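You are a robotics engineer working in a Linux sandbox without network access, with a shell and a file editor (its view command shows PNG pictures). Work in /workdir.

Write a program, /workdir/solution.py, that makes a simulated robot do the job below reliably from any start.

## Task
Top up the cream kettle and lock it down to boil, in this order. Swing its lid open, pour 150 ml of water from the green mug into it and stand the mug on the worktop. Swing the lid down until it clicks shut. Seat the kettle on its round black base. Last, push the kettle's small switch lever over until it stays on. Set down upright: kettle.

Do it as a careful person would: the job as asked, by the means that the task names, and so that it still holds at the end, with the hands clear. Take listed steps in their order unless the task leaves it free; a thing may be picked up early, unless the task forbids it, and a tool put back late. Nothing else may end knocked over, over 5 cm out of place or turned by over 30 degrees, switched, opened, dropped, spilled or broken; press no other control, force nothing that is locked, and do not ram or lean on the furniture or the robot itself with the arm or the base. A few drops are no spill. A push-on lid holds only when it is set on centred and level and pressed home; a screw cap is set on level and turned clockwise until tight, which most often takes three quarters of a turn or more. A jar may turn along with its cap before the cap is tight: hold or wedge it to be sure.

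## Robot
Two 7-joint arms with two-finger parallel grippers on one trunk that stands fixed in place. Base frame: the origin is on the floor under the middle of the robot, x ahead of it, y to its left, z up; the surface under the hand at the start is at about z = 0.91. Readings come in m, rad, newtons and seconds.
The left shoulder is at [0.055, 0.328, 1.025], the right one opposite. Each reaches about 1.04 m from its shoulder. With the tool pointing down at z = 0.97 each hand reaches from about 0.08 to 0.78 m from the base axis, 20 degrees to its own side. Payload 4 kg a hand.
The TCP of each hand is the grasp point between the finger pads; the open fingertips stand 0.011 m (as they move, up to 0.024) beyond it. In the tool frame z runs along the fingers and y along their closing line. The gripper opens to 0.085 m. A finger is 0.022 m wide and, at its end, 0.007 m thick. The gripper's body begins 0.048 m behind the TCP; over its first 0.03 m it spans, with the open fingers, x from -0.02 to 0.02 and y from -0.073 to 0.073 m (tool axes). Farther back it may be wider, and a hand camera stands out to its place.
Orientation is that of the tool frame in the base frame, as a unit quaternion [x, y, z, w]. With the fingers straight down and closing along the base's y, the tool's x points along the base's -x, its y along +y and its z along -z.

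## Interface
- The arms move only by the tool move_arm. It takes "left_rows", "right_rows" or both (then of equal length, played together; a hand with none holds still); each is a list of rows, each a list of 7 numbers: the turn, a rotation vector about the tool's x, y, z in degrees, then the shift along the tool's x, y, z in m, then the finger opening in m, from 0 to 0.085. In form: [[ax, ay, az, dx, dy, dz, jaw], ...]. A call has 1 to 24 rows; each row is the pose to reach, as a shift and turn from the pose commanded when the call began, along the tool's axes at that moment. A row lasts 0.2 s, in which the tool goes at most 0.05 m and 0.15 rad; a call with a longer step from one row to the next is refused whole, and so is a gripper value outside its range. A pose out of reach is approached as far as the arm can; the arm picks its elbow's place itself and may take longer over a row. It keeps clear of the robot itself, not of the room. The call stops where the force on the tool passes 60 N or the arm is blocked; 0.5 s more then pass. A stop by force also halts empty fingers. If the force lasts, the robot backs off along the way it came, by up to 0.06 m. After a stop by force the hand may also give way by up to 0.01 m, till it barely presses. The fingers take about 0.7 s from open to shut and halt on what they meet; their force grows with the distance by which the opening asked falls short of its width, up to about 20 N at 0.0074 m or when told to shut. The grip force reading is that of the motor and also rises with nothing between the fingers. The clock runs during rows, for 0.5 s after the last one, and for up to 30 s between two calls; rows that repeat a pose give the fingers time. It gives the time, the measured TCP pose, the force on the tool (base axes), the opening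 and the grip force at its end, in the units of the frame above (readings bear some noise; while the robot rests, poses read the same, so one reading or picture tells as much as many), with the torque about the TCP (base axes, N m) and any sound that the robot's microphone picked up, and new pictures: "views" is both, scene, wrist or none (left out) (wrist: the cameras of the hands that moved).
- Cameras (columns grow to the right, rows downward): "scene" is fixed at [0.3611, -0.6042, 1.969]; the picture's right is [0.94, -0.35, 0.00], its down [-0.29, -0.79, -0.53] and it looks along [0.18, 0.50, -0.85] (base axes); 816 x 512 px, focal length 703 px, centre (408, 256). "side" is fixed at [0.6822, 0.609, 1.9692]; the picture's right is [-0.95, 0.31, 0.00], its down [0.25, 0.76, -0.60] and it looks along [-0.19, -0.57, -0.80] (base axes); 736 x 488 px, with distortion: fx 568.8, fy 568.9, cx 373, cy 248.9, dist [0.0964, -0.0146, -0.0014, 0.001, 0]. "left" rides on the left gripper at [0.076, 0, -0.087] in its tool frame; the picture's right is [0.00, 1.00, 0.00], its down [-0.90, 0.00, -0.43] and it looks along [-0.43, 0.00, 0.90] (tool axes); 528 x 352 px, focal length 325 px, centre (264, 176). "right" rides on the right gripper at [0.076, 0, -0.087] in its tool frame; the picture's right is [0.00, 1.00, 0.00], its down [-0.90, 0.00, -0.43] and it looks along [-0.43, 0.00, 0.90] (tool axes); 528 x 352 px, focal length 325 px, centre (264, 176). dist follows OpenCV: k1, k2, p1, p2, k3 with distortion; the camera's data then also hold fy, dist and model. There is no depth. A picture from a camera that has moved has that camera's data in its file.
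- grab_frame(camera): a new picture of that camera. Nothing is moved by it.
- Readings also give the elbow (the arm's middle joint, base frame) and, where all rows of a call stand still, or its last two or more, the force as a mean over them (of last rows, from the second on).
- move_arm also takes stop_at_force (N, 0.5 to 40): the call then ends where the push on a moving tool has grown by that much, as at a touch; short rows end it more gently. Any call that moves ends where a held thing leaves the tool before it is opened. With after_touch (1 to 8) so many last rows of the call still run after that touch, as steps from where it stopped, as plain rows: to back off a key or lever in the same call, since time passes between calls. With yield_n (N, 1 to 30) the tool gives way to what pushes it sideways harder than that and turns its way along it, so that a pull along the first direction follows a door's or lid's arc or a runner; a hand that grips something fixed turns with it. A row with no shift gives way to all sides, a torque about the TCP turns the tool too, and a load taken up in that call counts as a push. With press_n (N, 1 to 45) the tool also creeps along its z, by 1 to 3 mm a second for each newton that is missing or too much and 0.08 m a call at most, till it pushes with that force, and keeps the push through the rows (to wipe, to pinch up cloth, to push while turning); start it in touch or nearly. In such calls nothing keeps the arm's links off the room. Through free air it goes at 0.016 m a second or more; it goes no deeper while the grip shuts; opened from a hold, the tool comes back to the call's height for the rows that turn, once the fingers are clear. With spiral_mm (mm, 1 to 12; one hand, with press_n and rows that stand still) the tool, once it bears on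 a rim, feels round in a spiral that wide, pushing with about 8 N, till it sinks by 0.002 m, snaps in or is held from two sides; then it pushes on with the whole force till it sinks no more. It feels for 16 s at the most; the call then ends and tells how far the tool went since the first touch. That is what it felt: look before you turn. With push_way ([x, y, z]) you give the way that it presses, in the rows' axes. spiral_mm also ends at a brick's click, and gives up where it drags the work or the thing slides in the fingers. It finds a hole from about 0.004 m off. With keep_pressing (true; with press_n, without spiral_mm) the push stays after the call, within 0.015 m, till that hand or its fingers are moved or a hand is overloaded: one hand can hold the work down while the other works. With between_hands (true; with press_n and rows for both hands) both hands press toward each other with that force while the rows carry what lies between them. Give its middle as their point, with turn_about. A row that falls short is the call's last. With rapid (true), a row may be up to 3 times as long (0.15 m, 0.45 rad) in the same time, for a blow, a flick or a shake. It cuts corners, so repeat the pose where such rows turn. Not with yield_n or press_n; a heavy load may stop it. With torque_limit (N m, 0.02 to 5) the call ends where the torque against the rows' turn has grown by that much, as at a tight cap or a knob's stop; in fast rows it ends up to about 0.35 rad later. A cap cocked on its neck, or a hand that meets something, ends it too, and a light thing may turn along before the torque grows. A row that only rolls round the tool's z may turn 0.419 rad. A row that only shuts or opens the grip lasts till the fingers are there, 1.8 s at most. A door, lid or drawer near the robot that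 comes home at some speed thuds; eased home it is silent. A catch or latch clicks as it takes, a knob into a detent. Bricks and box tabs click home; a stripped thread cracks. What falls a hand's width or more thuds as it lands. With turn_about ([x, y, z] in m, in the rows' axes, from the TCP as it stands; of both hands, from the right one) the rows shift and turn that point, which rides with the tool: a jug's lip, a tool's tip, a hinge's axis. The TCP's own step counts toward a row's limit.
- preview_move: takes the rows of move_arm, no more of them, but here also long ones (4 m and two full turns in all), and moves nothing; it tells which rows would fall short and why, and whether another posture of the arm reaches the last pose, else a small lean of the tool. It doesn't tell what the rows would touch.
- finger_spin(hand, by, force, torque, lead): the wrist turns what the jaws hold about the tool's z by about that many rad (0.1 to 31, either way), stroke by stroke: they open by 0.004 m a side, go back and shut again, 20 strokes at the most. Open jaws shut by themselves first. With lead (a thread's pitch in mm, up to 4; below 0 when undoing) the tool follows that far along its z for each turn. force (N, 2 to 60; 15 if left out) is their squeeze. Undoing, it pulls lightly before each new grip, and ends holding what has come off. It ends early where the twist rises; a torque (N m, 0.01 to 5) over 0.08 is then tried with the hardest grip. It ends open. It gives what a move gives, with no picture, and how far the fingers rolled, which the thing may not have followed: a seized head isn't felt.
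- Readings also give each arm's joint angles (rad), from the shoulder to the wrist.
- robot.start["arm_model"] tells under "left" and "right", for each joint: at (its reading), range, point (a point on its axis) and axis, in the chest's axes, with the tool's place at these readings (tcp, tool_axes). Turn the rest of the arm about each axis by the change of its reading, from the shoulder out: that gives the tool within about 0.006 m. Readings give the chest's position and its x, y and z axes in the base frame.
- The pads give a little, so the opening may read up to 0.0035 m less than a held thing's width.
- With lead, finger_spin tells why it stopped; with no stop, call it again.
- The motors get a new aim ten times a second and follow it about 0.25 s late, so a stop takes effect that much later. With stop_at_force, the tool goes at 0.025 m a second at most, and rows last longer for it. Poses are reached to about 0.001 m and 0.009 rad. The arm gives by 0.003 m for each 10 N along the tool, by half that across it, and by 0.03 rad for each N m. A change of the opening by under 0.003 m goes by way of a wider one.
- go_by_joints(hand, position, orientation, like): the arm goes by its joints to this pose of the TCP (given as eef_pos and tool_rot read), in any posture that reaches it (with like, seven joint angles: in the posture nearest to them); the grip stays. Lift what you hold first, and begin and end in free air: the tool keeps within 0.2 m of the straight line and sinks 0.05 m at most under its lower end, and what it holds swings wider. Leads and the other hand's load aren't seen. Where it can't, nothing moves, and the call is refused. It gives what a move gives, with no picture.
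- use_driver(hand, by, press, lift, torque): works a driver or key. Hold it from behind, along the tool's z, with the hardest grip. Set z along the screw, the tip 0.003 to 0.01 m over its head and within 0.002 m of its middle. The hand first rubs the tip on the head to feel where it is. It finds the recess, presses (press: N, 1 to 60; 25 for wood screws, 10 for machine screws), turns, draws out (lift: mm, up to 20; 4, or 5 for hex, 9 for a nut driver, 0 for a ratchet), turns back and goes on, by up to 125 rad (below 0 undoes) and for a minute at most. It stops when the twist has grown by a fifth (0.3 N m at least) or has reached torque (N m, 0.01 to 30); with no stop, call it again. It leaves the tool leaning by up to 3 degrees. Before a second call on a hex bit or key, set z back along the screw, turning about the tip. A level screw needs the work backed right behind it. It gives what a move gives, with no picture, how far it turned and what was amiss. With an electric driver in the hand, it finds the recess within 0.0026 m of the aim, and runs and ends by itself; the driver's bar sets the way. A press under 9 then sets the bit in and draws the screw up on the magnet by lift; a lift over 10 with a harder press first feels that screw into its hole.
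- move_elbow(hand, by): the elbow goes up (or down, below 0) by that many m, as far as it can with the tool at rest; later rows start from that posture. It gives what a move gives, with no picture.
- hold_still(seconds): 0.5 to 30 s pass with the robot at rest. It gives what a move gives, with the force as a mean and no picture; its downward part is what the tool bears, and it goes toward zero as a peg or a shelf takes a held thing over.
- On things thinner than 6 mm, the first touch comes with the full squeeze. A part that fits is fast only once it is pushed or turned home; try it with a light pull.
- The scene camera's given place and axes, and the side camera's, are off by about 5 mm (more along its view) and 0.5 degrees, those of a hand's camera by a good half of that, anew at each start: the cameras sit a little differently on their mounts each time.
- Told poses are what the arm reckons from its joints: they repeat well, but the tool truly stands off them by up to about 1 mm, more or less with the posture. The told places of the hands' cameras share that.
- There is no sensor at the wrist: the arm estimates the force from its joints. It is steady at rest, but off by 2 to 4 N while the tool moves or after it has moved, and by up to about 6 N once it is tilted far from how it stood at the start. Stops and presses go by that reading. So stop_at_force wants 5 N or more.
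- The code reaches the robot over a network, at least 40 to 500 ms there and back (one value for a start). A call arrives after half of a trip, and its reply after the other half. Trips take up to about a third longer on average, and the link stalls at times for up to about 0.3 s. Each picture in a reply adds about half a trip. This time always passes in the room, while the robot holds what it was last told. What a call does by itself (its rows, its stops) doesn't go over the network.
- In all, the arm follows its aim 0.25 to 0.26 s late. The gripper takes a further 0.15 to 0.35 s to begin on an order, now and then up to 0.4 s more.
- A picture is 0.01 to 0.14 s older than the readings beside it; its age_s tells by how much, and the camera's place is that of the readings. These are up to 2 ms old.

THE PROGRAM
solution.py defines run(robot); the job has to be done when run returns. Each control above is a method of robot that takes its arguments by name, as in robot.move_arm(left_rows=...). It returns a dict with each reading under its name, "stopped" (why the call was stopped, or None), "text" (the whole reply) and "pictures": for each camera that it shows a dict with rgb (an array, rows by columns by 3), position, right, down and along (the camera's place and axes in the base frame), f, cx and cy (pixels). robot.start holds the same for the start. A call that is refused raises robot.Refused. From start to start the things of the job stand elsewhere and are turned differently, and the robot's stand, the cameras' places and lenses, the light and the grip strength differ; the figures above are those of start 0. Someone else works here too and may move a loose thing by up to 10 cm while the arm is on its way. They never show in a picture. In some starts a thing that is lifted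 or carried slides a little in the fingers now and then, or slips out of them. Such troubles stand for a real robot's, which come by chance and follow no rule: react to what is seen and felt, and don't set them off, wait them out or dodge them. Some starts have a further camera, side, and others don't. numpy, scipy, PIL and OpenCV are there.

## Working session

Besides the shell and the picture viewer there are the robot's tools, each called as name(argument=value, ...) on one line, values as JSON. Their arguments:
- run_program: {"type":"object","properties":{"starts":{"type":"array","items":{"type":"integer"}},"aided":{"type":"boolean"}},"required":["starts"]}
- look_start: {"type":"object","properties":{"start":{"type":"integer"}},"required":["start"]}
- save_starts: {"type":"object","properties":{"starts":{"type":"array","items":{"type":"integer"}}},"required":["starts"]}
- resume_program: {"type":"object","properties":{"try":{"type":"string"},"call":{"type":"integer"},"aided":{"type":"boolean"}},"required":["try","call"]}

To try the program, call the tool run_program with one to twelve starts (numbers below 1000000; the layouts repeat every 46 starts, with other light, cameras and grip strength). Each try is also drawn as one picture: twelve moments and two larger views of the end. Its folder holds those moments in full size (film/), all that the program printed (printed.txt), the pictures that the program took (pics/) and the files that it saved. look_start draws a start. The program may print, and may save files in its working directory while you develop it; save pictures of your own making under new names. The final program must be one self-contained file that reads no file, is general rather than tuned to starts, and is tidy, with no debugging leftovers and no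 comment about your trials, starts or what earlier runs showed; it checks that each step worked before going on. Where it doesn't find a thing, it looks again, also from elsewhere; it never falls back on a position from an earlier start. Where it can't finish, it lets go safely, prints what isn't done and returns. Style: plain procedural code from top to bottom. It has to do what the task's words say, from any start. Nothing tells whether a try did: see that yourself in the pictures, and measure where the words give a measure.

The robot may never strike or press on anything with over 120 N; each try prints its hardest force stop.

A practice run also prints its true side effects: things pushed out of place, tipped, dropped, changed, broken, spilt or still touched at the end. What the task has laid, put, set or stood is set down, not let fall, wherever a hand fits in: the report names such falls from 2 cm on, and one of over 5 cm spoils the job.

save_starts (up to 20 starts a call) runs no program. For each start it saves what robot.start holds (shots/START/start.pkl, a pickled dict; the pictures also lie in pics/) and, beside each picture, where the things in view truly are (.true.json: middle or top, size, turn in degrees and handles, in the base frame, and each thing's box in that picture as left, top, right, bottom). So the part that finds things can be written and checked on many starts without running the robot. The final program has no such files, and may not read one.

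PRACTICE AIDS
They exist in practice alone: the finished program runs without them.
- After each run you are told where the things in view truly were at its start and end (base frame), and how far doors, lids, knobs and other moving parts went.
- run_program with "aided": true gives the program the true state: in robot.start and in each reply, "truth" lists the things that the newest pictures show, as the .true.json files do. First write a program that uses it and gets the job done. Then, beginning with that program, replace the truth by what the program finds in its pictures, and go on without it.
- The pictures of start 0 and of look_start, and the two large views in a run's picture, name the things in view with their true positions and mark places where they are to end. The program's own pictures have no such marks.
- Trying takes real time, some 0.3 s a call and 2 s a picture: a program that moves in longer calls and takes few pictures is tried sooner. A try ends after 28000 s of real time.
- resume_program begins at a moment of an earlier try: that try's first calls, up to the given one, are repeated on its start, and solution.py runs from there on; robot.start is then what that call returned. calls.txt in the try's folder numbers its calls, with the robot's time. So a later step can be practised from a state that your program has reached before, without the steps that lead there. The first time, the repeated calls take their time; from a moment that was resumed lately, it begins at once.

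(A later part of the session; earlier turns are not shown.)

```bash
cd /workdir/dev; cat src/40_move.py src/60_plan.py
```

```text
# ---------------------------------------------------------------- moving

def note(bot, reply):
    """Keep the readings of a reply."""
    for hand in HANDS:
        bot.joints[hand] = np.array(reply[hand + "_joint angles"])
        bot.tool[hand] = make_pose(reply[hand + "_eef_pos"], Rotation.from_quat(reply[hand + "_tool_rot"]).as_rotvec())
        bot.width[hand] = reply[hand + "_gripper_width"]
        bot.force[hand] = np.array(reply.get(hand + "_mean force", reply[hand + "_ft_force"]))
    bot.clicks += "click" in str(reply.get("heard", ""))
    return reply


def play(bot, hand, poses, jaw=None, **options):
    """Send one row for each pose; gives the reason if the hand did not get to the last one."""
    if jaw is not None:
        bot.jaw[hand] = jaw
    for first in range(0, len(poses), 24):
        chunk = np.array(poses[first:first + 24])
        moves = np.linalg.inv(bot.aim[hand]) @ chunk
        rows = np.column_stack([Rotation.from_matrix(moves[:, :3, :3]).as_rotvec(degrees=True), place(moves),
                                np.full(len(moves), bot.jaw[hand])])
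        reply = note(bot, bot.robot.move_arm(**{hand + "_rows": rows.tolist()}, **options))
        if reply["stopped"] or "out of reach" in reply["text"]:
            bot.aim[hand] = bot.tool[hand]
            return reply["stopped"] or "out of reach"
        bot.aim[hand] = chunk[-1]
    return None


def glide(bot, hand, poses, jaw=None, speed=0.15, spin=0.6):
    """Move the tool in straight legs through the poses, at the speed (m/s) and spin (rad/s)."""
    reason = play(bot, hand, in_steps([bot.aim[hand], *poses], 0.2 * speed, 0.2 * spin), jaw)
    if reason:
        raise Setback(f"the {hand} hand was stopped: {reason}")


def feel(bot, hand, poses, force, speed=0.025):
    """Move slowly through the poses; tells whether a push of that force ended the move."""
    return bool(play(bot, hand, in_steps([bot.aim[hand], *poses], 0.2 * speed, 0.04), stop_at_force=force))


def set_jaw(bot, hand, jaw):
    play(bot, hand, [bot.aim[hand]], jaw)


def pause(bot, seconds):
    note(bot, bot.robot.hold_still(seconds=seconds))


def swing(bot, hand, goal):
    """Go straight to the joint angles, in parts that keep the tool near a line; tells whether the arm got there."""
    start = bot.joints[hand]
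    tools = forward(bot.arm[hand], np.linspace(start, goal, 15))[0]
    ends = place(tools[[0, -1]])
    short = np.abs(goal - start).max() < 0.3
    if short or (distance_to(rod(ends[0], ends[1] + 1e-6, 0), place(tools)).max() < 0.14
                 and place(tools)[:, 2].min() > ends[:, 2].min() - 0.03):
        try:
            reply = note(bot, bot.robot.go_by_joints(
                hand=hand, position=ends[1].tolist(), like=goal.tolist(),
                orientation=Rotation.from_matrix(tools[-1, :3, :3]).as_quat().tolist()))
        except bot.robot.Refused:
            if short:
                return False
        else:
            bot.aim[hand] = bot.tool[hand] if reply["stopped"] else tools[-1]
            if reply["stopped"]:
                raise Setback(f"the {hand} arm was stopped: {reply['stopped']}")
            return np.abs(goal - bot.joints[hand]).max() < 0.3
    return swing(bot, hand, (start + goal) / 2) and swing(bot, hand, goal)


def travel(bot, hand, goal):
    """Bring the empty arm to the joint angles through free air."""
    for margin in (0.04, 0.03, 0.025):
        route = joint_route(bot, hand, goal, margin)
        if route and all(swing(bot, hand, stop) for stop in route):
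            pause(bot, 0.6)
            return
        play(bot, hand, in_steps([bot.aim[hand], raised(bot.aim[hand], 0.04)], 0.02, 1))
    raise Setback(f"the {hand} arm found no free way")


def rest(bot, hand):
    if np.abs(bot.joints[hand] - bot.rest[hand]).max() > 0.3:
        travel(bot, hand, bot.rest[hand])


def looking_at(target, course, pitch, distance, roll=0.0):
    """The tool pose whose camera looks at the target along a course, pitched down, from a distance."""
    pose = tool_pose(target, course, pitch - np.cos(roll) * np.arccos(CAMERA_ALONG[2]), roll)
    return pose @ make_pose(-CAMERA_AT - distance * CAMERA_ALONG)


def resting_joints(bot, hand):
    """A posture out of the other arm's way, from which the hand's camera sees the worktop before the robot."""
    side = 1 if hand == "right" else -1
    plans = [new_plan([looking_at([0.6, -0.06 * side, WORKTOP_Z], np.radians(course) * side, np.radians(pitch), 0.72)],
                      abs(course - 60) / 20 + abs(pitch - 48) / 10) for course in (50, 60) for pitch in (48, 54)]
    return cheapest(rate(bot, hand, plans, surroundings(bot, hand), JAW_OPEN)).joints


def wake(robot):
    """The program's state: what the robot reads, what it was told, and what it has found."""
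    bot = SimpleNamespace(robot=robot, arm={hand: read_arm(robot.start, hand) for hand in HANDS}, joints={}, tool={},
                          width={}, force={}, clicks=0, things={}, lid=0.0, lever=0.0, mugful=None, poured=0.0,
                          cord=None, landing=0 * UP, nudges=0, plan=None, cameras=list(robot.start["pictures"]),
                          casts={})
    note(bot, robot.start)
    bot.aim = dict(bot.tool)
    bot.jaw = {hand: min(JAW_OPEN, bot.width[hand]) for hand in HANDS}
    bot.rest = {hand: resting_joints(bot, hand) for hand in HANDS}
    return bot
# ---------------------------------------------------------------- ways to do each step
# A grip is a tool pose in the frame of the thing that is gripped. Each planner gives the plans that one hand
# can carry out; a path begins with a far and a near place to look from, followed by the grip.

def new_plan(path, cost=0.0, **details):
    return SimpleNamespace(path=path, cost=cost, **details)


def cheapest(plans):
    return min(plans, key=lambda plan: plan.cost, default=new_plan([], np.inf))


def supposing(bot, **things):
    """The state as it would be if the things named stood as given, or were gone."""
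    return changed(bot, things={name: pose for name, pose in {**bot.things, **things}.items() if pose is not None})


def best_plan(bot, planner, *arguments, **things):
    """The cheapest plan of either hand, the other one resting, if the things named stood as given."""
    plans = []
    for hand in HANDS:
        plans += planner(changed(supposing(bot, **things), joints={**bot.rest, hand: bot.joints[hand]}), hand, *arguments)
    return cheapest(plans)


def way_in(pose, distance):
    return [raised(backed(pose, distance + 0.03), 0.06), backed(pose, distance), pose]


def rooms_along(poses, balls, solids):
    return room_for(solids, apply(np.array([poses[0], *in_steps(poses, 0.03, 0.2)]), balls[:, :3]), balls[:, 3])


def passage_cost(poses, balls, solids, room=0.012):
    """What it costs to move a thing through the poses, keeping that much room unless it has less to begin with."""
    rooms = rooms_along(poses, balls, solids)
    spare = rooms.min() - min(room, rooms[0] - 0.004)
    return 2 * np.exp(-spare / 0.02) if spare > 0 else np.inf


def plan_view(bot, hand, target, distance):
    """Hold the hand's camera over a point."""
    plans = [new_plan([looking_at(target, course, np.radians(pitch), distance)], abs(pitch - 75) / 30)
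             for course in degrees_range(0, 330, 30) for pitch in (55, 75)]
    return rate(bot, hand, plans, surroundings(bot, hand), JAW_OPEN)


def plan_lid(bot, hand, first, last):
    """Swing the lid by its knob, which pivots between the finger pads, from one angle to the other."""
    kettle, angles = bot.things["kettle"], np.linspace(first, last, 13)
    plans = []
    for course, shut, opened in itertools.product(degrees_range(0, 330, 30), (64, 90, 116), (64, 90, 116)):
        pitches = np.radians(np.interp(angles, [0, LID_OPEN], [shut, opened]))
        arc = [lid_pose(kettle, angle) @ backed(tool_pose(KNOB, course, pitch), 0.0155)
               for angle, pitch in zip(angles, pitches)]
        plans.append(new_plan(way_in(arc[0], 0.05) + arc[1:-1] + way_in(arc[-1], 0.05)[::-1], 0.3 * abs(np.sin(course))))
    return rate(bot, hand, plans, surroundings(bot, hand, "kettle"), 0.045, kettle_solids(kettle, LID_OPEN))


def plan_slide(bot, hand, goal):
    """Slide and turn the kettle on the worktop by the top of its handle, or draw it nearer by its knob."""
    kettle = bot.things["kettle"]
    shift, short_way = place(goal) - place(kettle), wrap(yaw_of(goal) - yaw_of(kettle))
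    pitches = (30, 50) if bot.lid else (55, 80, 105)
    grips = [(make_pose([0.092, 0, 0.181], AHEAD * np.radians(lean)) @ tool_pose(0 * UP, np.pi, np.radians(pitch), roll),
              abs(lean) / 80 + abs(pitch - 80) / 100)
             for pitch, lean, roll in itertools.product(pitches, (-40, -20, 0, 20, 40), (0, np.pi))]
    if not bot.lid and abs(short_way) < 0.3 and shift @ axis(kettle, 0) < 0:
        grips += [(backed(tool_pose(KNOB, course, np.radians(pitch)), 0.0165), 3.0)
                  for course in degrees_range(-60, 60, 30) for pitch in (50, 64)]
    plans = []
    for turn in short_way + 2 * np.pi * np.array([-1, 0, 1]):
        if abs(turn) < np.radians(220):
            way = np.array([make_pose(place(kettle) + share * shift, UP * (yaw_of(kettle) + share * turn))
                            for share in np.linspace(0, 1, 11)])
            passage = passage_cost(way, kettle_balls(), things_solids(bot, "kettle"))
            plans += [new_plan([*way_in(kettle @ grip, 0.06), *way[1:-1] @ grip, *way_in(goal @ grip, 0.06)[::-1]],
                               cost + passage, thing="kettle", goal=goal) for grip, cost in grips]
    return rate(bot, hand, plans, surroundings(bot, hand, "kettle"), 0.05)


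def mug_grip(course, pitch):
    return tool_pose([0, 0, np.interp(pitch, np.radians([20, 50]), [0.060, 0.074])], course, pitch)


@functools.cache
def courses_past_handle(pitch):
    """The courses along which the open hand can go round the mug's body."""
    return [course for course in degrees_range(-180, 165, 15)
            if rooms_along([backed(mug_grip(course, pitch), back) for back in (0, 0.02, 0.04, 0.06)],
                           hand_balls(JAW_OPEN), mug_solids(np.eye(4))[1:]).min() > 0.005]


def plan_mug_shift(bot, hand, goal):
    """Stand the mug elsewhere, lifting it no higher than it must."""
    mug, plans = bot.things["mug"], []
    cost, lift = min((passage_cost([raised(mug, lift), raised(goal, lift)], mug_balls(), things_solids(bot, "mug")) + number,
                      lift) for number, lift in enumerate((0.015, 0.045)))
    for pitch in np.radians([35, 50, 65, 80]):
        for course in courses_past_handle(pitch):
            grip = mug_grip(course, pitch)
            up, down = ([*way_in(pose @ grip, 0.07), raised(pose @ grip, lift)] for pose in (mug, goal))
            plans.append(new_plan(up + down[::-1], cost, thing="mug", grip=grip, lift=lift, goal=goal))
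    return rate(bot, hand, plans, surroundings(bot, hand, "mug"), JAW_OPEN)


def pouring_pose(kettle, direction, lip_bearing, tilt):
    """The mug tipped in a direction over the lip that lies at a bearing from its handle.

    Both its lip and its foot stay low over the kettle's mouth, since a slow trickle runs down its outside.
    """
    tilts = np.radians([0, 25, 45, 60, 72])
    ahead = np.interp(tilt, tilts, [0.010, 0.014, 0.019, 0.017, 0.019])
    foot = np.interp(tilt, tilts, [0.030, 0.018, 0.007, 0.008, 0.009])
    lip = apply(kettle, UP * (KETTLE_RIM_Z + foot + MUG_HEIGHT * np.cos(tilt))) + ahead * heading(direction)
    return (make_pose(lip, UP * direction) @ make_pose(turn=LEFT * tilt)
            @ make_pose([-MUG_RADIUS, 0, -MUG_HEIGHT], -UP * lip_bearing))


def plan_pour(bot, hand):
    """Take the mug round its body from the side and tip it into the open kettle, between the fingers."""
    mug, kettle = bot.things["mug"], bot.things["kettle"]
    solids = surroundings(bot, hand, "mug", "kettle") + kettle_solids(kettle, LID_OPEN)
    picks, tips, plans = [], [], []
    for course in courses_past_handle(POUR_PITCH):
        grip = mug_grip(course, POUR_PITCH)
        picks.append(new_plan(way_in(mug @ grip, 0.07) + [raised(mug @ grip, MUG_LIFT)], course=course, grip=grip))
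    picks = rate(bot, hand, picks, solids, JAW_OPEN)
    for side, aside in itertools.product(degrees_range(-45, 45, 15), degrees_range(-30, 30, 10)) if picks else ():
        direction = yaw_of(kettle) + side / 2 + aside
        path = [pouring_pose(kettle, direction, side, tilt) @ mug_grip(0, POUR_PITCH)
                for tilt in np.radians([80, 60, 45, 25, 0])]
        tips.append(new_plan(path, direction=direction, side=side))
    for pick, tip in itertools.product(picks, rate(bot, hand, tips, solids, JAW_OPEN, load=MUG_LOAD)):
        lip = pick.course + tip.side
        if abs(wrap(lip)) > np.radians(69):
            plans.append(changed(pick, path=pick.path + tip.path[::-1], direction=tip.direction, lip=lip,
                                 cost=pick.cost + tip.cost + 0.3 * abs(wrap(tip.direction - lip - yaw_of(mug)))))
    in_the_way = things_solids(bot, "mug", "kettle") + lid_solids(kettle, LID_OPEN)
    plans = [changed(plan, cost=passage_cost(plan.path[3:] @ np.linalg.inv(plan.grip), mug_balls(), in_the_way))
             for plan in sorted(plans, key=lambda plan: plan.cost)[:60]]
    return rate(bot, hand, plans, solids, JAW_OPEN, load=MUG_LOAD)


def plan_press(bot, hand):
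    """Push the lever's paddle down with the tips of the shut fingers."""
    kettle = bot.things["kettle"]
    lever = lever_pose(kettle, 0)
    plans = []
    for aside, pitch in itertools.product(degrees_range(-90, 90, 30), np.radians([35, 50, 65])):
        tip = tool_pose(LEVER_PADDLE, np.pi + aside, pitch)
        touch = lever @ tip @ make_pose([0.011, 0, -fingertip(0)])
        near = raised(backed(touch, 0.03), 0.015)
        path = [raised(backed(near, 0.05), 0.05), near, raised(touch, 0.012), touch]
        if rooms_along(path, palm_balls(0), kettle_solids(kettle, 0)).min() > 0.012:
            plans.append(new_plan(path, 0.2 * abs(aside) + abs(pitch - np.radians(50))))
    return rate(bot, hand, plans, surroundings(bot, hand, "kettle", "base"), 0, kettle_solids(kettle, 0))


def plug_bearing(bot):
    return bearing(apply(bot.things["kitchen"], PLUG) - place(bot.things["base"]))


def landing_beside(bot, cord):
    """The least offset from the base, rather on the near side, at which the kettle can come down beside the cord."""
    offsets = (np.arange(0.01, 0.15, 0.004)[:, None, None] * heading(degrees_range(0, 350, 10))).reshape(-1, 3)
    room = room_for(things_solids(bot, "kettle", "mug", "base"), offsets[:, None] + place(seat_pose(bot, 0)),
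                    np.array([KETTLE_RADIUS]))
    clear = np.linalg.norm(offsets[:, None] - cord, axis=-1).min(1) - KETTLE_RADIUS
    costs = np.linalg.norm(offsets, axis=1) + 0.15 * offsets[:, 0]
    return offsets[np.argmin(costs - 5 * np.minimum(clear, 0.02) - 10 * np.minimum(room, 0.015))]


def plan_nudge(bot, hand):
    """Swing the base a little from under its cord, about the cord's end, with a fingertip in the free side of its dish."""
    plug, seat = plug_bearing(bot), seat_pose(bot, 0)
    side = np.sign(wrap(bearing(bot.landing) - plug))
    swung = np.interp(np.linalg.norm(bot.landing), [0.04, 0.1], [42, 0])
    hitch, drift, stroke = heading(plug + side * np.radians(swung + np.array([50, 105, 125])))
    first = place(seat) + 0.06 * hitch
    cost = passage_cost([seat, make_pose(0.045 * drift) @ seat], np.array([[0, 0, 0, BASE_RADIUS]]),
                        things_solids(bot, "base"), 0.005)
    plans = []
    for course, pitch in itertools.product(degrees_range(0, 330, 30), np.radians([45, 60, 75])):
        a, b = (tool_pose(tip, course, pitch) @ make_pose([0.011, 0, -fingertip(0)]) for tip in (first, first + 0.068 * stroke))
        plans.append(new_plan([raised(a, 0.12), raised(a, 0.06), raised(a, 0.008), a, b, raised(b, 0.1)],
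                              cost + 2 * np.cos(pitch)))
    return rate(bot, hand, plans, surroundings(bot, hand, "base"), 0)


def hook_grip(side, roll):
    """Both fingers through the handle, to be spread; rolled, they bear against the handle's top and the body."""
    rise = HOOK_RISE * roll / HOOK_ROLL
    return make_pose([0.091, 0.005 * side, 0.110 + rise], LEFT * roll) @ pose_along(0 * UP, side * LEFT, AHEAD)


def seat_pose(bot, yaw):
    return standing(*place(bot.things["base"])[:2], yaw, BASE_SEAT_Z)


def lever_costs(bot):
    """For each way that the kettle may face on its base, how hard the lever is to reach."""
    return {yaw: best_plan(bot, plan_press, kettle=seat_pose(bot, yaw), mug=None).cost
            for yaw in degrees_range(0, 340, 20)}


def carrying_way(bot, yaw, height):
    """The kettle's way onto its base at a height over the worktop, straight or bowed round what stands near."""
    kettle, seat, in_the_way = bot.things["kettle"], seat_pose(bot, yaw), things_solids(bot, "kettle", "base")
    landing = make_pose(bot.landing) @ seat
    seated_body = np.array([[0, 0, 0.025, 0.086], [0, 0, 0.155, 0.078]])
    room = min(0.012, rooms_along([landing, seat], seated_body, things_solids(bot, "kettle", "base", "mug")).min())
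    shift, turn = place(landing) - place(kettle), wrap(yaw - yaw_of(kettle))
    ways = []
    for bow in (0, 0.2, -0.2):
        middle = place(kettle) + 0.6 * shift + bow * np.cross(UP, shift)
        stations = [standing(*at[:2], yaw_of(kettle) + share * turn, height)
                    for at, share in ((place(kettle), 0), (middle, 0.6), (place(landing), 1))]
        stations = np.array([*stations, landing, seat])
        ways.append(new_plan(stations, abs(bow) + 4 * height + passage_cost(stations, kettle_balls(), in_the_way, room)))
        if ways[0].cost < 4 * height + 0.2:
            break
    return cheapest(ways)


def plan_carry(bot, hand, levers, heights=(0.08, 0.125)):
    """Carry the kettle by its handle to the base, and turn it so that the lever can be reached there."""
    kettle, plans = bot.things["kettle"], []
    for yaw, height in itertools.product(levers, heights):
        if np.isfinite(levers[yaw]) and abs(wrap(yaw - yaw_of(kettle))) < np.radians(150):
            way = carrying_way(bot, yaw, height)
            for side in (-1, 1):
                ends = (way_in(pose @ hook_grip(side, 0), 0.06) for pose in (kettle, way.path[-1]))
                grip = hook_grip(side, HOOK_ROLL)
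                path = [*next(ends), *way.path @ grip, *next(ends)[::-1]]
                plans.append(new_plan(path, way.cost + 0.5 * levers[yaw], grip=grip, side=side, yaw=yaw))
    return rate(bot, hand, plans, surroundings(bot, hand, "kettle"), 0.06, load=KETTLE_LOAD)


# ---------------------------------------------------------------- where to put things

def free_spots(bot, name, wished, turn, count):
    """The poses nearest to the wished x, y and yaw at which the kettle or the mug stands free on the worktop."""
    balls, border = (kettle_balls(), 0.11) if name == "kettle" else (mug_balls(), 0.07)
    solids, corner = things_solids(bot, name), np.linalg.inv(bot.things["kitchen"])
    shifts = np.arange(-6, 7) * 0.055
    changes = np.array(list(itertools.product(shifts, shifts, {0, -turn, turn})))
    spots = []
    for change in sorted(changes, key=lambda change: np.linalg.norm(change * [1, 1, 0.2])):
        spot = standing(*(wished + change))
        depth, across, _ = apply(corner, place(spot))
        if depth > border and SINK[0, 1] + border < across < -border and rooms_along([spot], balls, solids)[0] > 0.03:
            spots.append(spot)
        if len(spots) == count:
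            break
    return spots


def first_good(options, good):
    """The first option that costs less than good, which grows as the search goes on; else the cheapest."""
    seen = []
    for option in options:
        seen.append(option)
        if cheapest(seen).cost < good + 0.1 * len(seen):
            break
    return cheapest(seen)


def filling_places(bot, levers, count):
    """Places for the kettle, its present one first, each with the cost of filling it there and carrying it off."""
    for number, kettle in enumerate([bot.things["kettle"], *free_spots(bot, "kettle", HANDY_KETTLE, 0.26, count)]):
        cost = best_plan(bot, plan_pour, kettle=kettle).cost + (number > 0)
        if np.isfinite(cost):
            cost += best_plan(bot, plan_lid, 0, LID_OPEN, kettle=kettle).cost
            cost += 0.4 * min(best_plan(bot, plan_carry, levers, kettle=kettle).cost, 5)
        yield new_plan([], cost, goal=kettle)


def mug_shifts(bot, levers):
    """Ways to stand the mug where it is easier to pour from, each with the cost of the filling that follows."""
    for spot in free_spots(bot, "mug", HANDY_MUG, 0.4, 30):
        plan = best_plan(bot, plan_mug_shift, spot)
        if plan.cost < 5:
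            filling = first_good(filling_places(supposing(bot, mug=spot), levers, 4), 6)
            yield changed(plan, cost=0.3 * plan.cost + 0.7 + filling.cost)


def slides_toward(bot, goal):
    """The slide that brings the kettle to the goal, then those from whose end a second one does."""
    yield best_plan(bot, plan_slide, goal)
    for spot in free_spots(bot, "kettle", TURNING_PLACE, 0, 6):
        for turn in degrees_range(0, 330, 30):
            stop = standing(*place(spot)[:2], yaw_of(bot.things["kettle"]) + turn)
            plan = best_plan(bot, plan_slide, stop)
            if np.isfinite(plan.cost):
                yield changed(plan, cost=plan.cost + min(best_plan(bot, plan_slide, goal, kettle=stop).cost, 8))


def move_before_filling(bot):
    """The next move of the mug or the kettle that the filling calls for, or None."""
    levers = lever_costs(bot)
    filling = first_good(filling_places(bot, levers, 12), 6)
    if filling.cost > 7:
        shift = first_good(mug_shifts(bot, levers), 7.5)
        if shift.cost < filling.cost:
            return shift
    if filling.goal is not bot.things["kettle"]:
        slide = first_good(slides_toward(bot, filling.goal), 3.5)
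        if np.isfinite(slide.cost):
            return slide
    return None


def slides_for_carrying(bot, levers):
    """Slides of the kettle, each with the cost of carrying it to its base afterwards."""
    for spot in free_spots(bot, "kettle", HANDY_KETTLE, 0.4, 24):
        cost = best_plan(bot, plan_carry, levers, kettle=spot, mug=None).cost
        if np.isfinite(cost):
            hindrance = min(best_plan(bot, plan_carry, levers, kettle=spot).cost - cost, 2)
            slide = best_plan(bot, plan_slide, spot)
            yield changed(slide, cost=cost + 0.4 * (hindrance + slide.cost))


def shifts_for_carrying(bot, levers):
    """Shifts of the mug, each with the cost of carrying the kettle to its base afterwards."""
    mug = bot.things["mug"]
    for spot in free_spots(bot, "mug", (*place(mug)[:2], yaw_of(mug)), 0, 120)[3::3]:
        cost = best_plan(bot, plan_carry, levers, mug=spot).cost
        if np.isfinite(cost):
            shift = best_plan(bot, plan_mug_shift, spot)
            yield changed(shift, cost=cost + 0.4 * shift.cost)


def move_before_carrying(bot):
    """The next move of the kettle or the mug that the carrying calls for, or None."""
    levers = lever_costs(bot)
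    at_once, unhindered = (best_plan(bot, plan_carry, levers, mug=mug).cost for mug in (bot.things["mug"], None))
    if unhindered > 4:
        slide = first_good(slides_for_carrying(bot, levers), 3.6)
        if slide.cost < unhindered - 0.3:
            return slide
    if at_once > max(4, unhindered + 1):
        shift = first_good(shifts_for_carrying(bot, levers), unhindered + 0.9)
        if shift.cost < at_once:
            return shift
    return None
```

```bash
cd /workdir/dev; cat src/70_job.py
```

```text
# ---------------------------------------------------------------- taking hold and letting go

def begin(bot, plan, name):
    """Bring a plan's hand to the first pose of its path."""
    if not np.isfinite(plan.cost):
        raise Setback(f"neither hand can get at the {name}")
    rest(bot, other_hand(plan.hand))
    set_jaw(bot, plan.hand, plan.jaw)
    travel(bot, plan.hand, plan.joints)


def reach(bot, plan, name):
    """Bring the hand to a plan's grip, looking on the way; gives the path, moved along with the thing."""
    planned = bot.things[name]
    begin(bot, plan, name)
    for stop in (1, 2):
        path = look(bot, name, planned)[name] @ np.linalg.inv(planned) @ plan.path
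        bot.plan = plan
        if feel(bot, plan.hand, [path[stop]], 12):
            raise Setback(f"the hand met something on its way to the {name}")
    return path


def check_hold(bot, part, width):
    if abs(bot.width[bot.plan.hand] - width) > 0.005:
        raise Setback(f"the {part} is not between the fingers")


def pinch(bot, part, width):
    set_jaw(bot, bot.plan.hand, 0)
    check_hold(bot, part, width)


def held(bot):
    """The pose of the thing that is being carried."""
    return bot.tool[bot.plan.hand] @ np.linalg.inv(bot.plan.grip)


def let_go(bot):
    """Free the fingers of the hand that is at work, and draw it back."""
    plan, bot.plan = bot.plan, None
    if plan:
        set_jaw(bot, plan.hand, plan.jaw)
        glide(bot, plan.hand, way_in(bot.aim[plan.hand], 0.06)[1::-1], speed=0.08)


def stand_back(bot):
    let_go(bot)
    for hand in HANDS:
        rest(bot, hand)


# ---------------------------------------------------------------- the mug

def take_mug(bot, plan):
    """Grip the mug and, while it still stands, learn how far off the hand's camera sees it; gives the water in it."""
    reach(bot, plan, "mug")
    pinch(bot, "mug", 2 * MUG_RADIUS)
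    seen, water = gauge(bot, plan.hand, held(bot))
    mug = bot.things["mug"] = standing(*apply(seen, MUG_HEIGHT * UP)[:2], yaw_of(seen))
    plan.bias, plan.grip = np.linalg.inv(seen) @ mug, np.linalg.inv(mug) @ bot.tool[plan.hand]
    return water


def check_mug(bot):
    """See how the mug sits in the fingers by now; gives the water in it."""
    plan = bot.plan
    seen, water = gauge(bot, plan.hand, held(bot) @ np.linalg.inv(plan.bias))
    plan.grip = np.linalg.inv(seen @ plan.bias) @ bot.tool[plan.hand]
    return water


def carry_mug(bot, goal):
    """Move the mug to the goal, starting and ending gently."""
    hand, grip = bot.plan.hand, bot.plan.grip
    check_hold(bot, "mug", 2 * MUG_RADIUS)
    steps = in_steps([bot.aim[hand] @ np.linalg.inv(grip), goal], 0.001, 0.006)
    shares = np.linspace(0, 1, len(steps) // 12 + 4)[1:]
    eased = (len(steps) - 1) * np.sin(shares * np.pi / 2) ** 2
    glide(bot, hand, [steps[round(number)] @ grip for number in eased], speed=0.24, spin=0.72)


def stand_mug(bot, spot):
    """Lower the mug until it stands at the spot, however it now sits in the fingers."""
    plan = bot.plan
    carry_mug(bot, raised(spot, 0.02))
    with contextlib.suppress(Setback):
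        check_mug(bot)
    if not feel(bot, plan.hand, [raised(spot, 0.004) @ plan.grip], 8):
        feel(bot, plan.hand, [raised(spot, -0.003) @ plan.grip], 6, speed=0.006)
    bot.things["mug"] = spot


def shift_mug(bot, plan):
    take_mug(bot, plan)
    spot = bot.things["mug"]
    try:
        carry_mug(bot, raised(spot, plan.lift))
        carry_mug(bot, raised(plan.goal, plan.lift))
        spot = plan.goal
    finally:
        stand_mug(bot, spot)


def tilt_that_keeps(water):
    """The tilt at which so many millilitres stay in the mug."""
    return np.radians(np.interp(water, [0, 25, 57, 86, 117, 177, 200, 320], [81, 74, 69, 64, 59, 50, 46, 15]))


def tip_mug(bot, water, keep):
    """Tip the mug over the kettle in one even pour, till it keeps about so much of its water, and right it."""
    plan = bot.plan
    brim, last = tilt_that_keeps(water), tilt_that_keeps(keep) + POUR_LEAD
    steady = min(brim + 0.14, last)
    rows = np.cumsum([0, 2, brim / 0.08, 5, (last - steady) / 0.032 + 0.1, 3, (last - 0.3) / 0.135, 3, 2])
    tilts = np.interp(np.arange(1, rows[-1] + 1), rows, [0, 0.06, brim - 0.175, steady, last, last, 0.3, 0.05, 0])
    poses = [pouring_pose(bot.things["kettle"], plan.direction, plan.lip, tilt) @ plan.grip for tilt in tilts]
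    for part in np.split(poses, [int(rows[2])]):
        if play(bot, plan.hand, part):
            raise Setback("the pouring was stopped")


def pour(bot):
    plan, kettle = best_plan(bot, plan_pour), bot.things["kettle"]
    if plan.cost > 5.5 and rearrange(bot, move_before_filling(bot)):
        return
    water = take_mug(bot, plan)
    spot, bot.mugful = bot.things["mug"], bot.mugful or water
    try:
        carry_mug(bot, raised(spot, MUG_LIFT))
        for over_kettle in (False, True, True, True, False):
            pause(bot, 1.5)
            water = check_mug(bot)
            bot.poured = bot.mugful - water
            if bot.poured > WANTED_ML - SPARE_ML:
                break
            look(bot, "kettle", kettle, mug=held(bot))
            if not bot.lid:
                raise Setback("the lid does not stand open")
            carry_mug(bot, pouring_pose(bot.things["kettle"], plan.direction, plan.lip, 0))
            if over_kettle:
                tip_mug(bot, water, bot.mugful - WANTED_ML)
    finally:
        carry_mug(bot, raised(spot, MUG_LIFT))
        stand_mug(bot, spot)


# ---------------------------------------------------------------- the kettle

def slide_kettle(bot, plan):
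    path = reach(bot, plan, "kettle")
    pinch(bot, "kettle", HANDLE_WIDTH)
    drift = np.linspace(place(path[2]) - place(plan.path[2]), 0 * UP, len(path) - 4)
    way = np.array(path[2:-2])
    way[:, :3, 3] = place(np.array(plan.path[2:-2])) + drift
    glide(bot, plan.hand, way[1:], speed=0.05, spin=0.4)
    bot.things["kettle"] = plan.goal


def rearrange(bot, move):
    """Make the move, if there is one; tells whether there was."""
    if move:
        (slide_kettle if move.thing == "kettle" else shift_mug)(bot, move)
    return bool(move)


def swing_lid(bot, angle):
    plan = best_plan(bot, plan_lid, bot.lid, angle)
    path = reach(bot, plan, "kettle")
    pinch(bot, "lid's knob", KNOB_WIDTH)
    glide(bot, plan.hand, path[3:-3], speed=0.05, spin=0.5)
    feel(bot, plan.hand, [path[-3]], 12, speed=0.01)
    check_hold(bot, "lid's knob", KNOB_WIDTH)
    bot.lid = LID_OPEN * (angle > 0)
    if bot.lid:
        bot.clicks = 0


def open_lid(bot):
    if not rearrange(bot, move_before_filling(bot)):
        swing_lid(bot, LID_OPEN + LID_OVERRUN)


def shut_lid(bot):
    """Swing the lid down; one that is down without having clicked is raised again first."""
    swing_lid(bot, -LID_OVERRUN if bot.lid else LID_OPEN + LID_OVERRUN)


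def note_cord(bot, cord):
    bot.cord, bot.landing = cord, landing_beside(bot, cord)


def look_at_cord(bot):
    base = bot.things["base"]
    plan = best_plan(bot, plan_view, place(base), 0.32)
    begin(bot, plan, "base")
    look(bot, "base", base)
    note_cord(bot, find_cord(bot, plan.hand))


def nudge_base(bot, plan):
    """Press a fingertip into the base's dish and draw the base along."""
    path, hand = reach(bot, plan, "base"), plan.hand
    bot.nudges += 1
    feel(bot, hand, [raised(path[3], -0.003)], 6, speed=0.01)
    stroke = in_steps([bot.aim[hand], make_pose(place(path[4] - path[3])) @ bot.aim[hand]], 0.006, 1)
    play(bot, hand, stroke, press_n=9, push_way=(-UP @ bot.aim[hand][:3, :3]).tolist())
    bot.aim[hand], bot.plan = bot.tool[hand], None
    glide(bot, hand, [path[5]], speed=0.06)
    survey(bot)


def hooking_poses(kettle, side):
    """The tool's poses from the slack fingers in the handle to those that just bear the kettle."""
    return [kettle @ hook_grip(side, roll) for roll in np.linspace(0, HOOK_ROLL, 5)]


def steer_kettle(bot, base, offset, leeway):
    """Bring the hanging kettle just over the base's rim, at an offset from its middle; gives how far it had to go."""
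    hand, expected = bot.plan.hand, held(bot)
    kettle = look(bot, "base", base, leeway, kettle=expected).get("kettle", expected)
    shift = place(bot.things["base"]) + offset + HOVER_Z * UP - place(kettle)
    glide(bot, hand, [make_pose(shift) @ bot.aim[hand]], speed=0.03)
    return np.linalg.norm(shift)


def carry_kettle(bot, plan):
    """Hook the kettle and set it on its base; after a setback it is taken back to where it stood."""
    base = bot.things["base"]
    path = reach(bot, plan, "kettle")
    hand, spot, way_back = plan.hand, bot.things["kettle"], []
    set_jaw(bot, hand, JAW_OPEN)
    unladen = bot.force[hand][2]
    try:
        glide(bot, hand, [*hooking_poses(spot, plan.side), path[3]], speed=0.025, spin=0.15)
        way_back = [path[3]]
        if unladen - bot.force[hand][2] < 6:
            raise Setback("the kettle does not hang on the fingers")
        look(bot, "base", base, kettle=held(bot))
        for station in plan.path[4:6]:
            glide(bot, hand, [station], speed=0.07, spin=0.3)
            way_back.insert(0, station)
        steer_kettle(bot, base, bot.landing, 0.025)
        for _ in range(4):
            if steer_kettle(bot, base, 0, 0.07) < 0.004:
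                break
        spot, way_back = standing(*place(bot.aim[hand] @ np.linalg.inv(plan.grip))[:2], plan.yaw, BASE_SEAT_Z), []
    finally:
        glide(bot, hand, way_back, speed=0.07, spin=0.3)
        glide(bot, hand, hooking_poses(spot, plan.side)[::-1], speed=0.015, spin=0.15)
        bot.things["kettle"] = spot


def clear_base(bot):
    """See how the cord lies, and nudge the base where the cord runs right across it."""
    look_at_cord(bot)
    while np.linalg.norm(bot.landing) > 0.05 and bot.nudges < 2:
        plan = best_plan(bot, plan_nudge)
        if not np.isfinite(plan.cost):
            break
        nudge_base(bot, plan)
        look_at_cord(bot)
    stand_back(bot)
    survey(bot)


def seat_kettle(bot):
    """Bring the kettle to its seat from the worktop, from the base's rim, or from the cord under its high side."""
    kettle = bot.things["kettle"]
    if off_base(bot.things) > BASE_RADIUS:
        if rearrange(bot, move_before_carrying(bot)):
            return
        clear_base(bot)
        plan = best_plan(bot, plan_carry, lever_costs(bot))
    elif off_base(bot.things) > 0.008:
        bot.landing = 0 * UP
        plan = best_plan(bot, plan_carry, {yaw_of(kettle): 0}, [HOVER_Z])
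    else:
        note_cord(bot, np.vstack([bot.cord, -0.04 * heading(bearing(axis(kettle, 2)))]))
        plan = best_plan(bot, plan_carry, lever_costs(bot))
    carry_kettle(bot, plan)


def switch_on(bot):
    plan = best_plan(bot, plan_press)
    path = reach(bot, plan, "kettle")
    feel(bot, plan.hand, [raised(path[3], -0.016)], 12, speed=0.01)
    glide(bot, plan.hand, path[2::-1], speed=0.06)
    bot.plan = None
    set_jaw(bot, plan.hand, 0.045)
    bot.lever = LEVER_ON * lamp_is_lit(bot, plan.hand)


# ---------------------------------------------------------------- the job

def off_seat(bot):
    """How far the kettle's foot is, at the most, from where it belongs on the base."""
    kettle, foot = bot.things["kettle"], lathe((KETTLE_RADIUS, 0))
    return np.linalg.norm(apply(kettle, foot) - apply(seat_pose(bot, yaw_of(kettle)), foot), axis=1).max()


def steps_left(bot):
    """The parts of the job that are not done, in their order."""
    filled = bot.poured > WANTED_ML - SPARE_ML
    steps = [("open the lid", open_lid, filled or bot.lid),
             ("pour the water", pour, filled),
             ("shut the lid", shut_lid, filled and not bot.lid and bot.clicks),
             ("seat the kettle", seat_kettle, bot.lever or not missing(bot) and off_seat(bot) < 0.009),
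             ("switch it on", switch_on, bot.lever)]
    return {words: step for words, step, done in steps if not done}


def run(robot):
    bot = wake(robot)
    tries = collections.Counter()
    while steps_left(bot) and TRIES not in tries.values():
        words = "find the things"
        try:
            stand_back(bot)
            survey(bot)
            words, step = next(iter(steps_left(bot).items()))
            step(bot)
        except (Setback, robot.Refused) as trouble:
            print(f"Could not {words}: {trouble}")
        tries[words] += 1
    with contextlib.suppress(Setback, robot.Refused):
        stand_back(bot)
    if steps_left(bot):
        print("Not done:", ", ".join(steps_left(bot)))
    else:
        print(f"Done, with {bot.poured:.0f} ml poured.")
```

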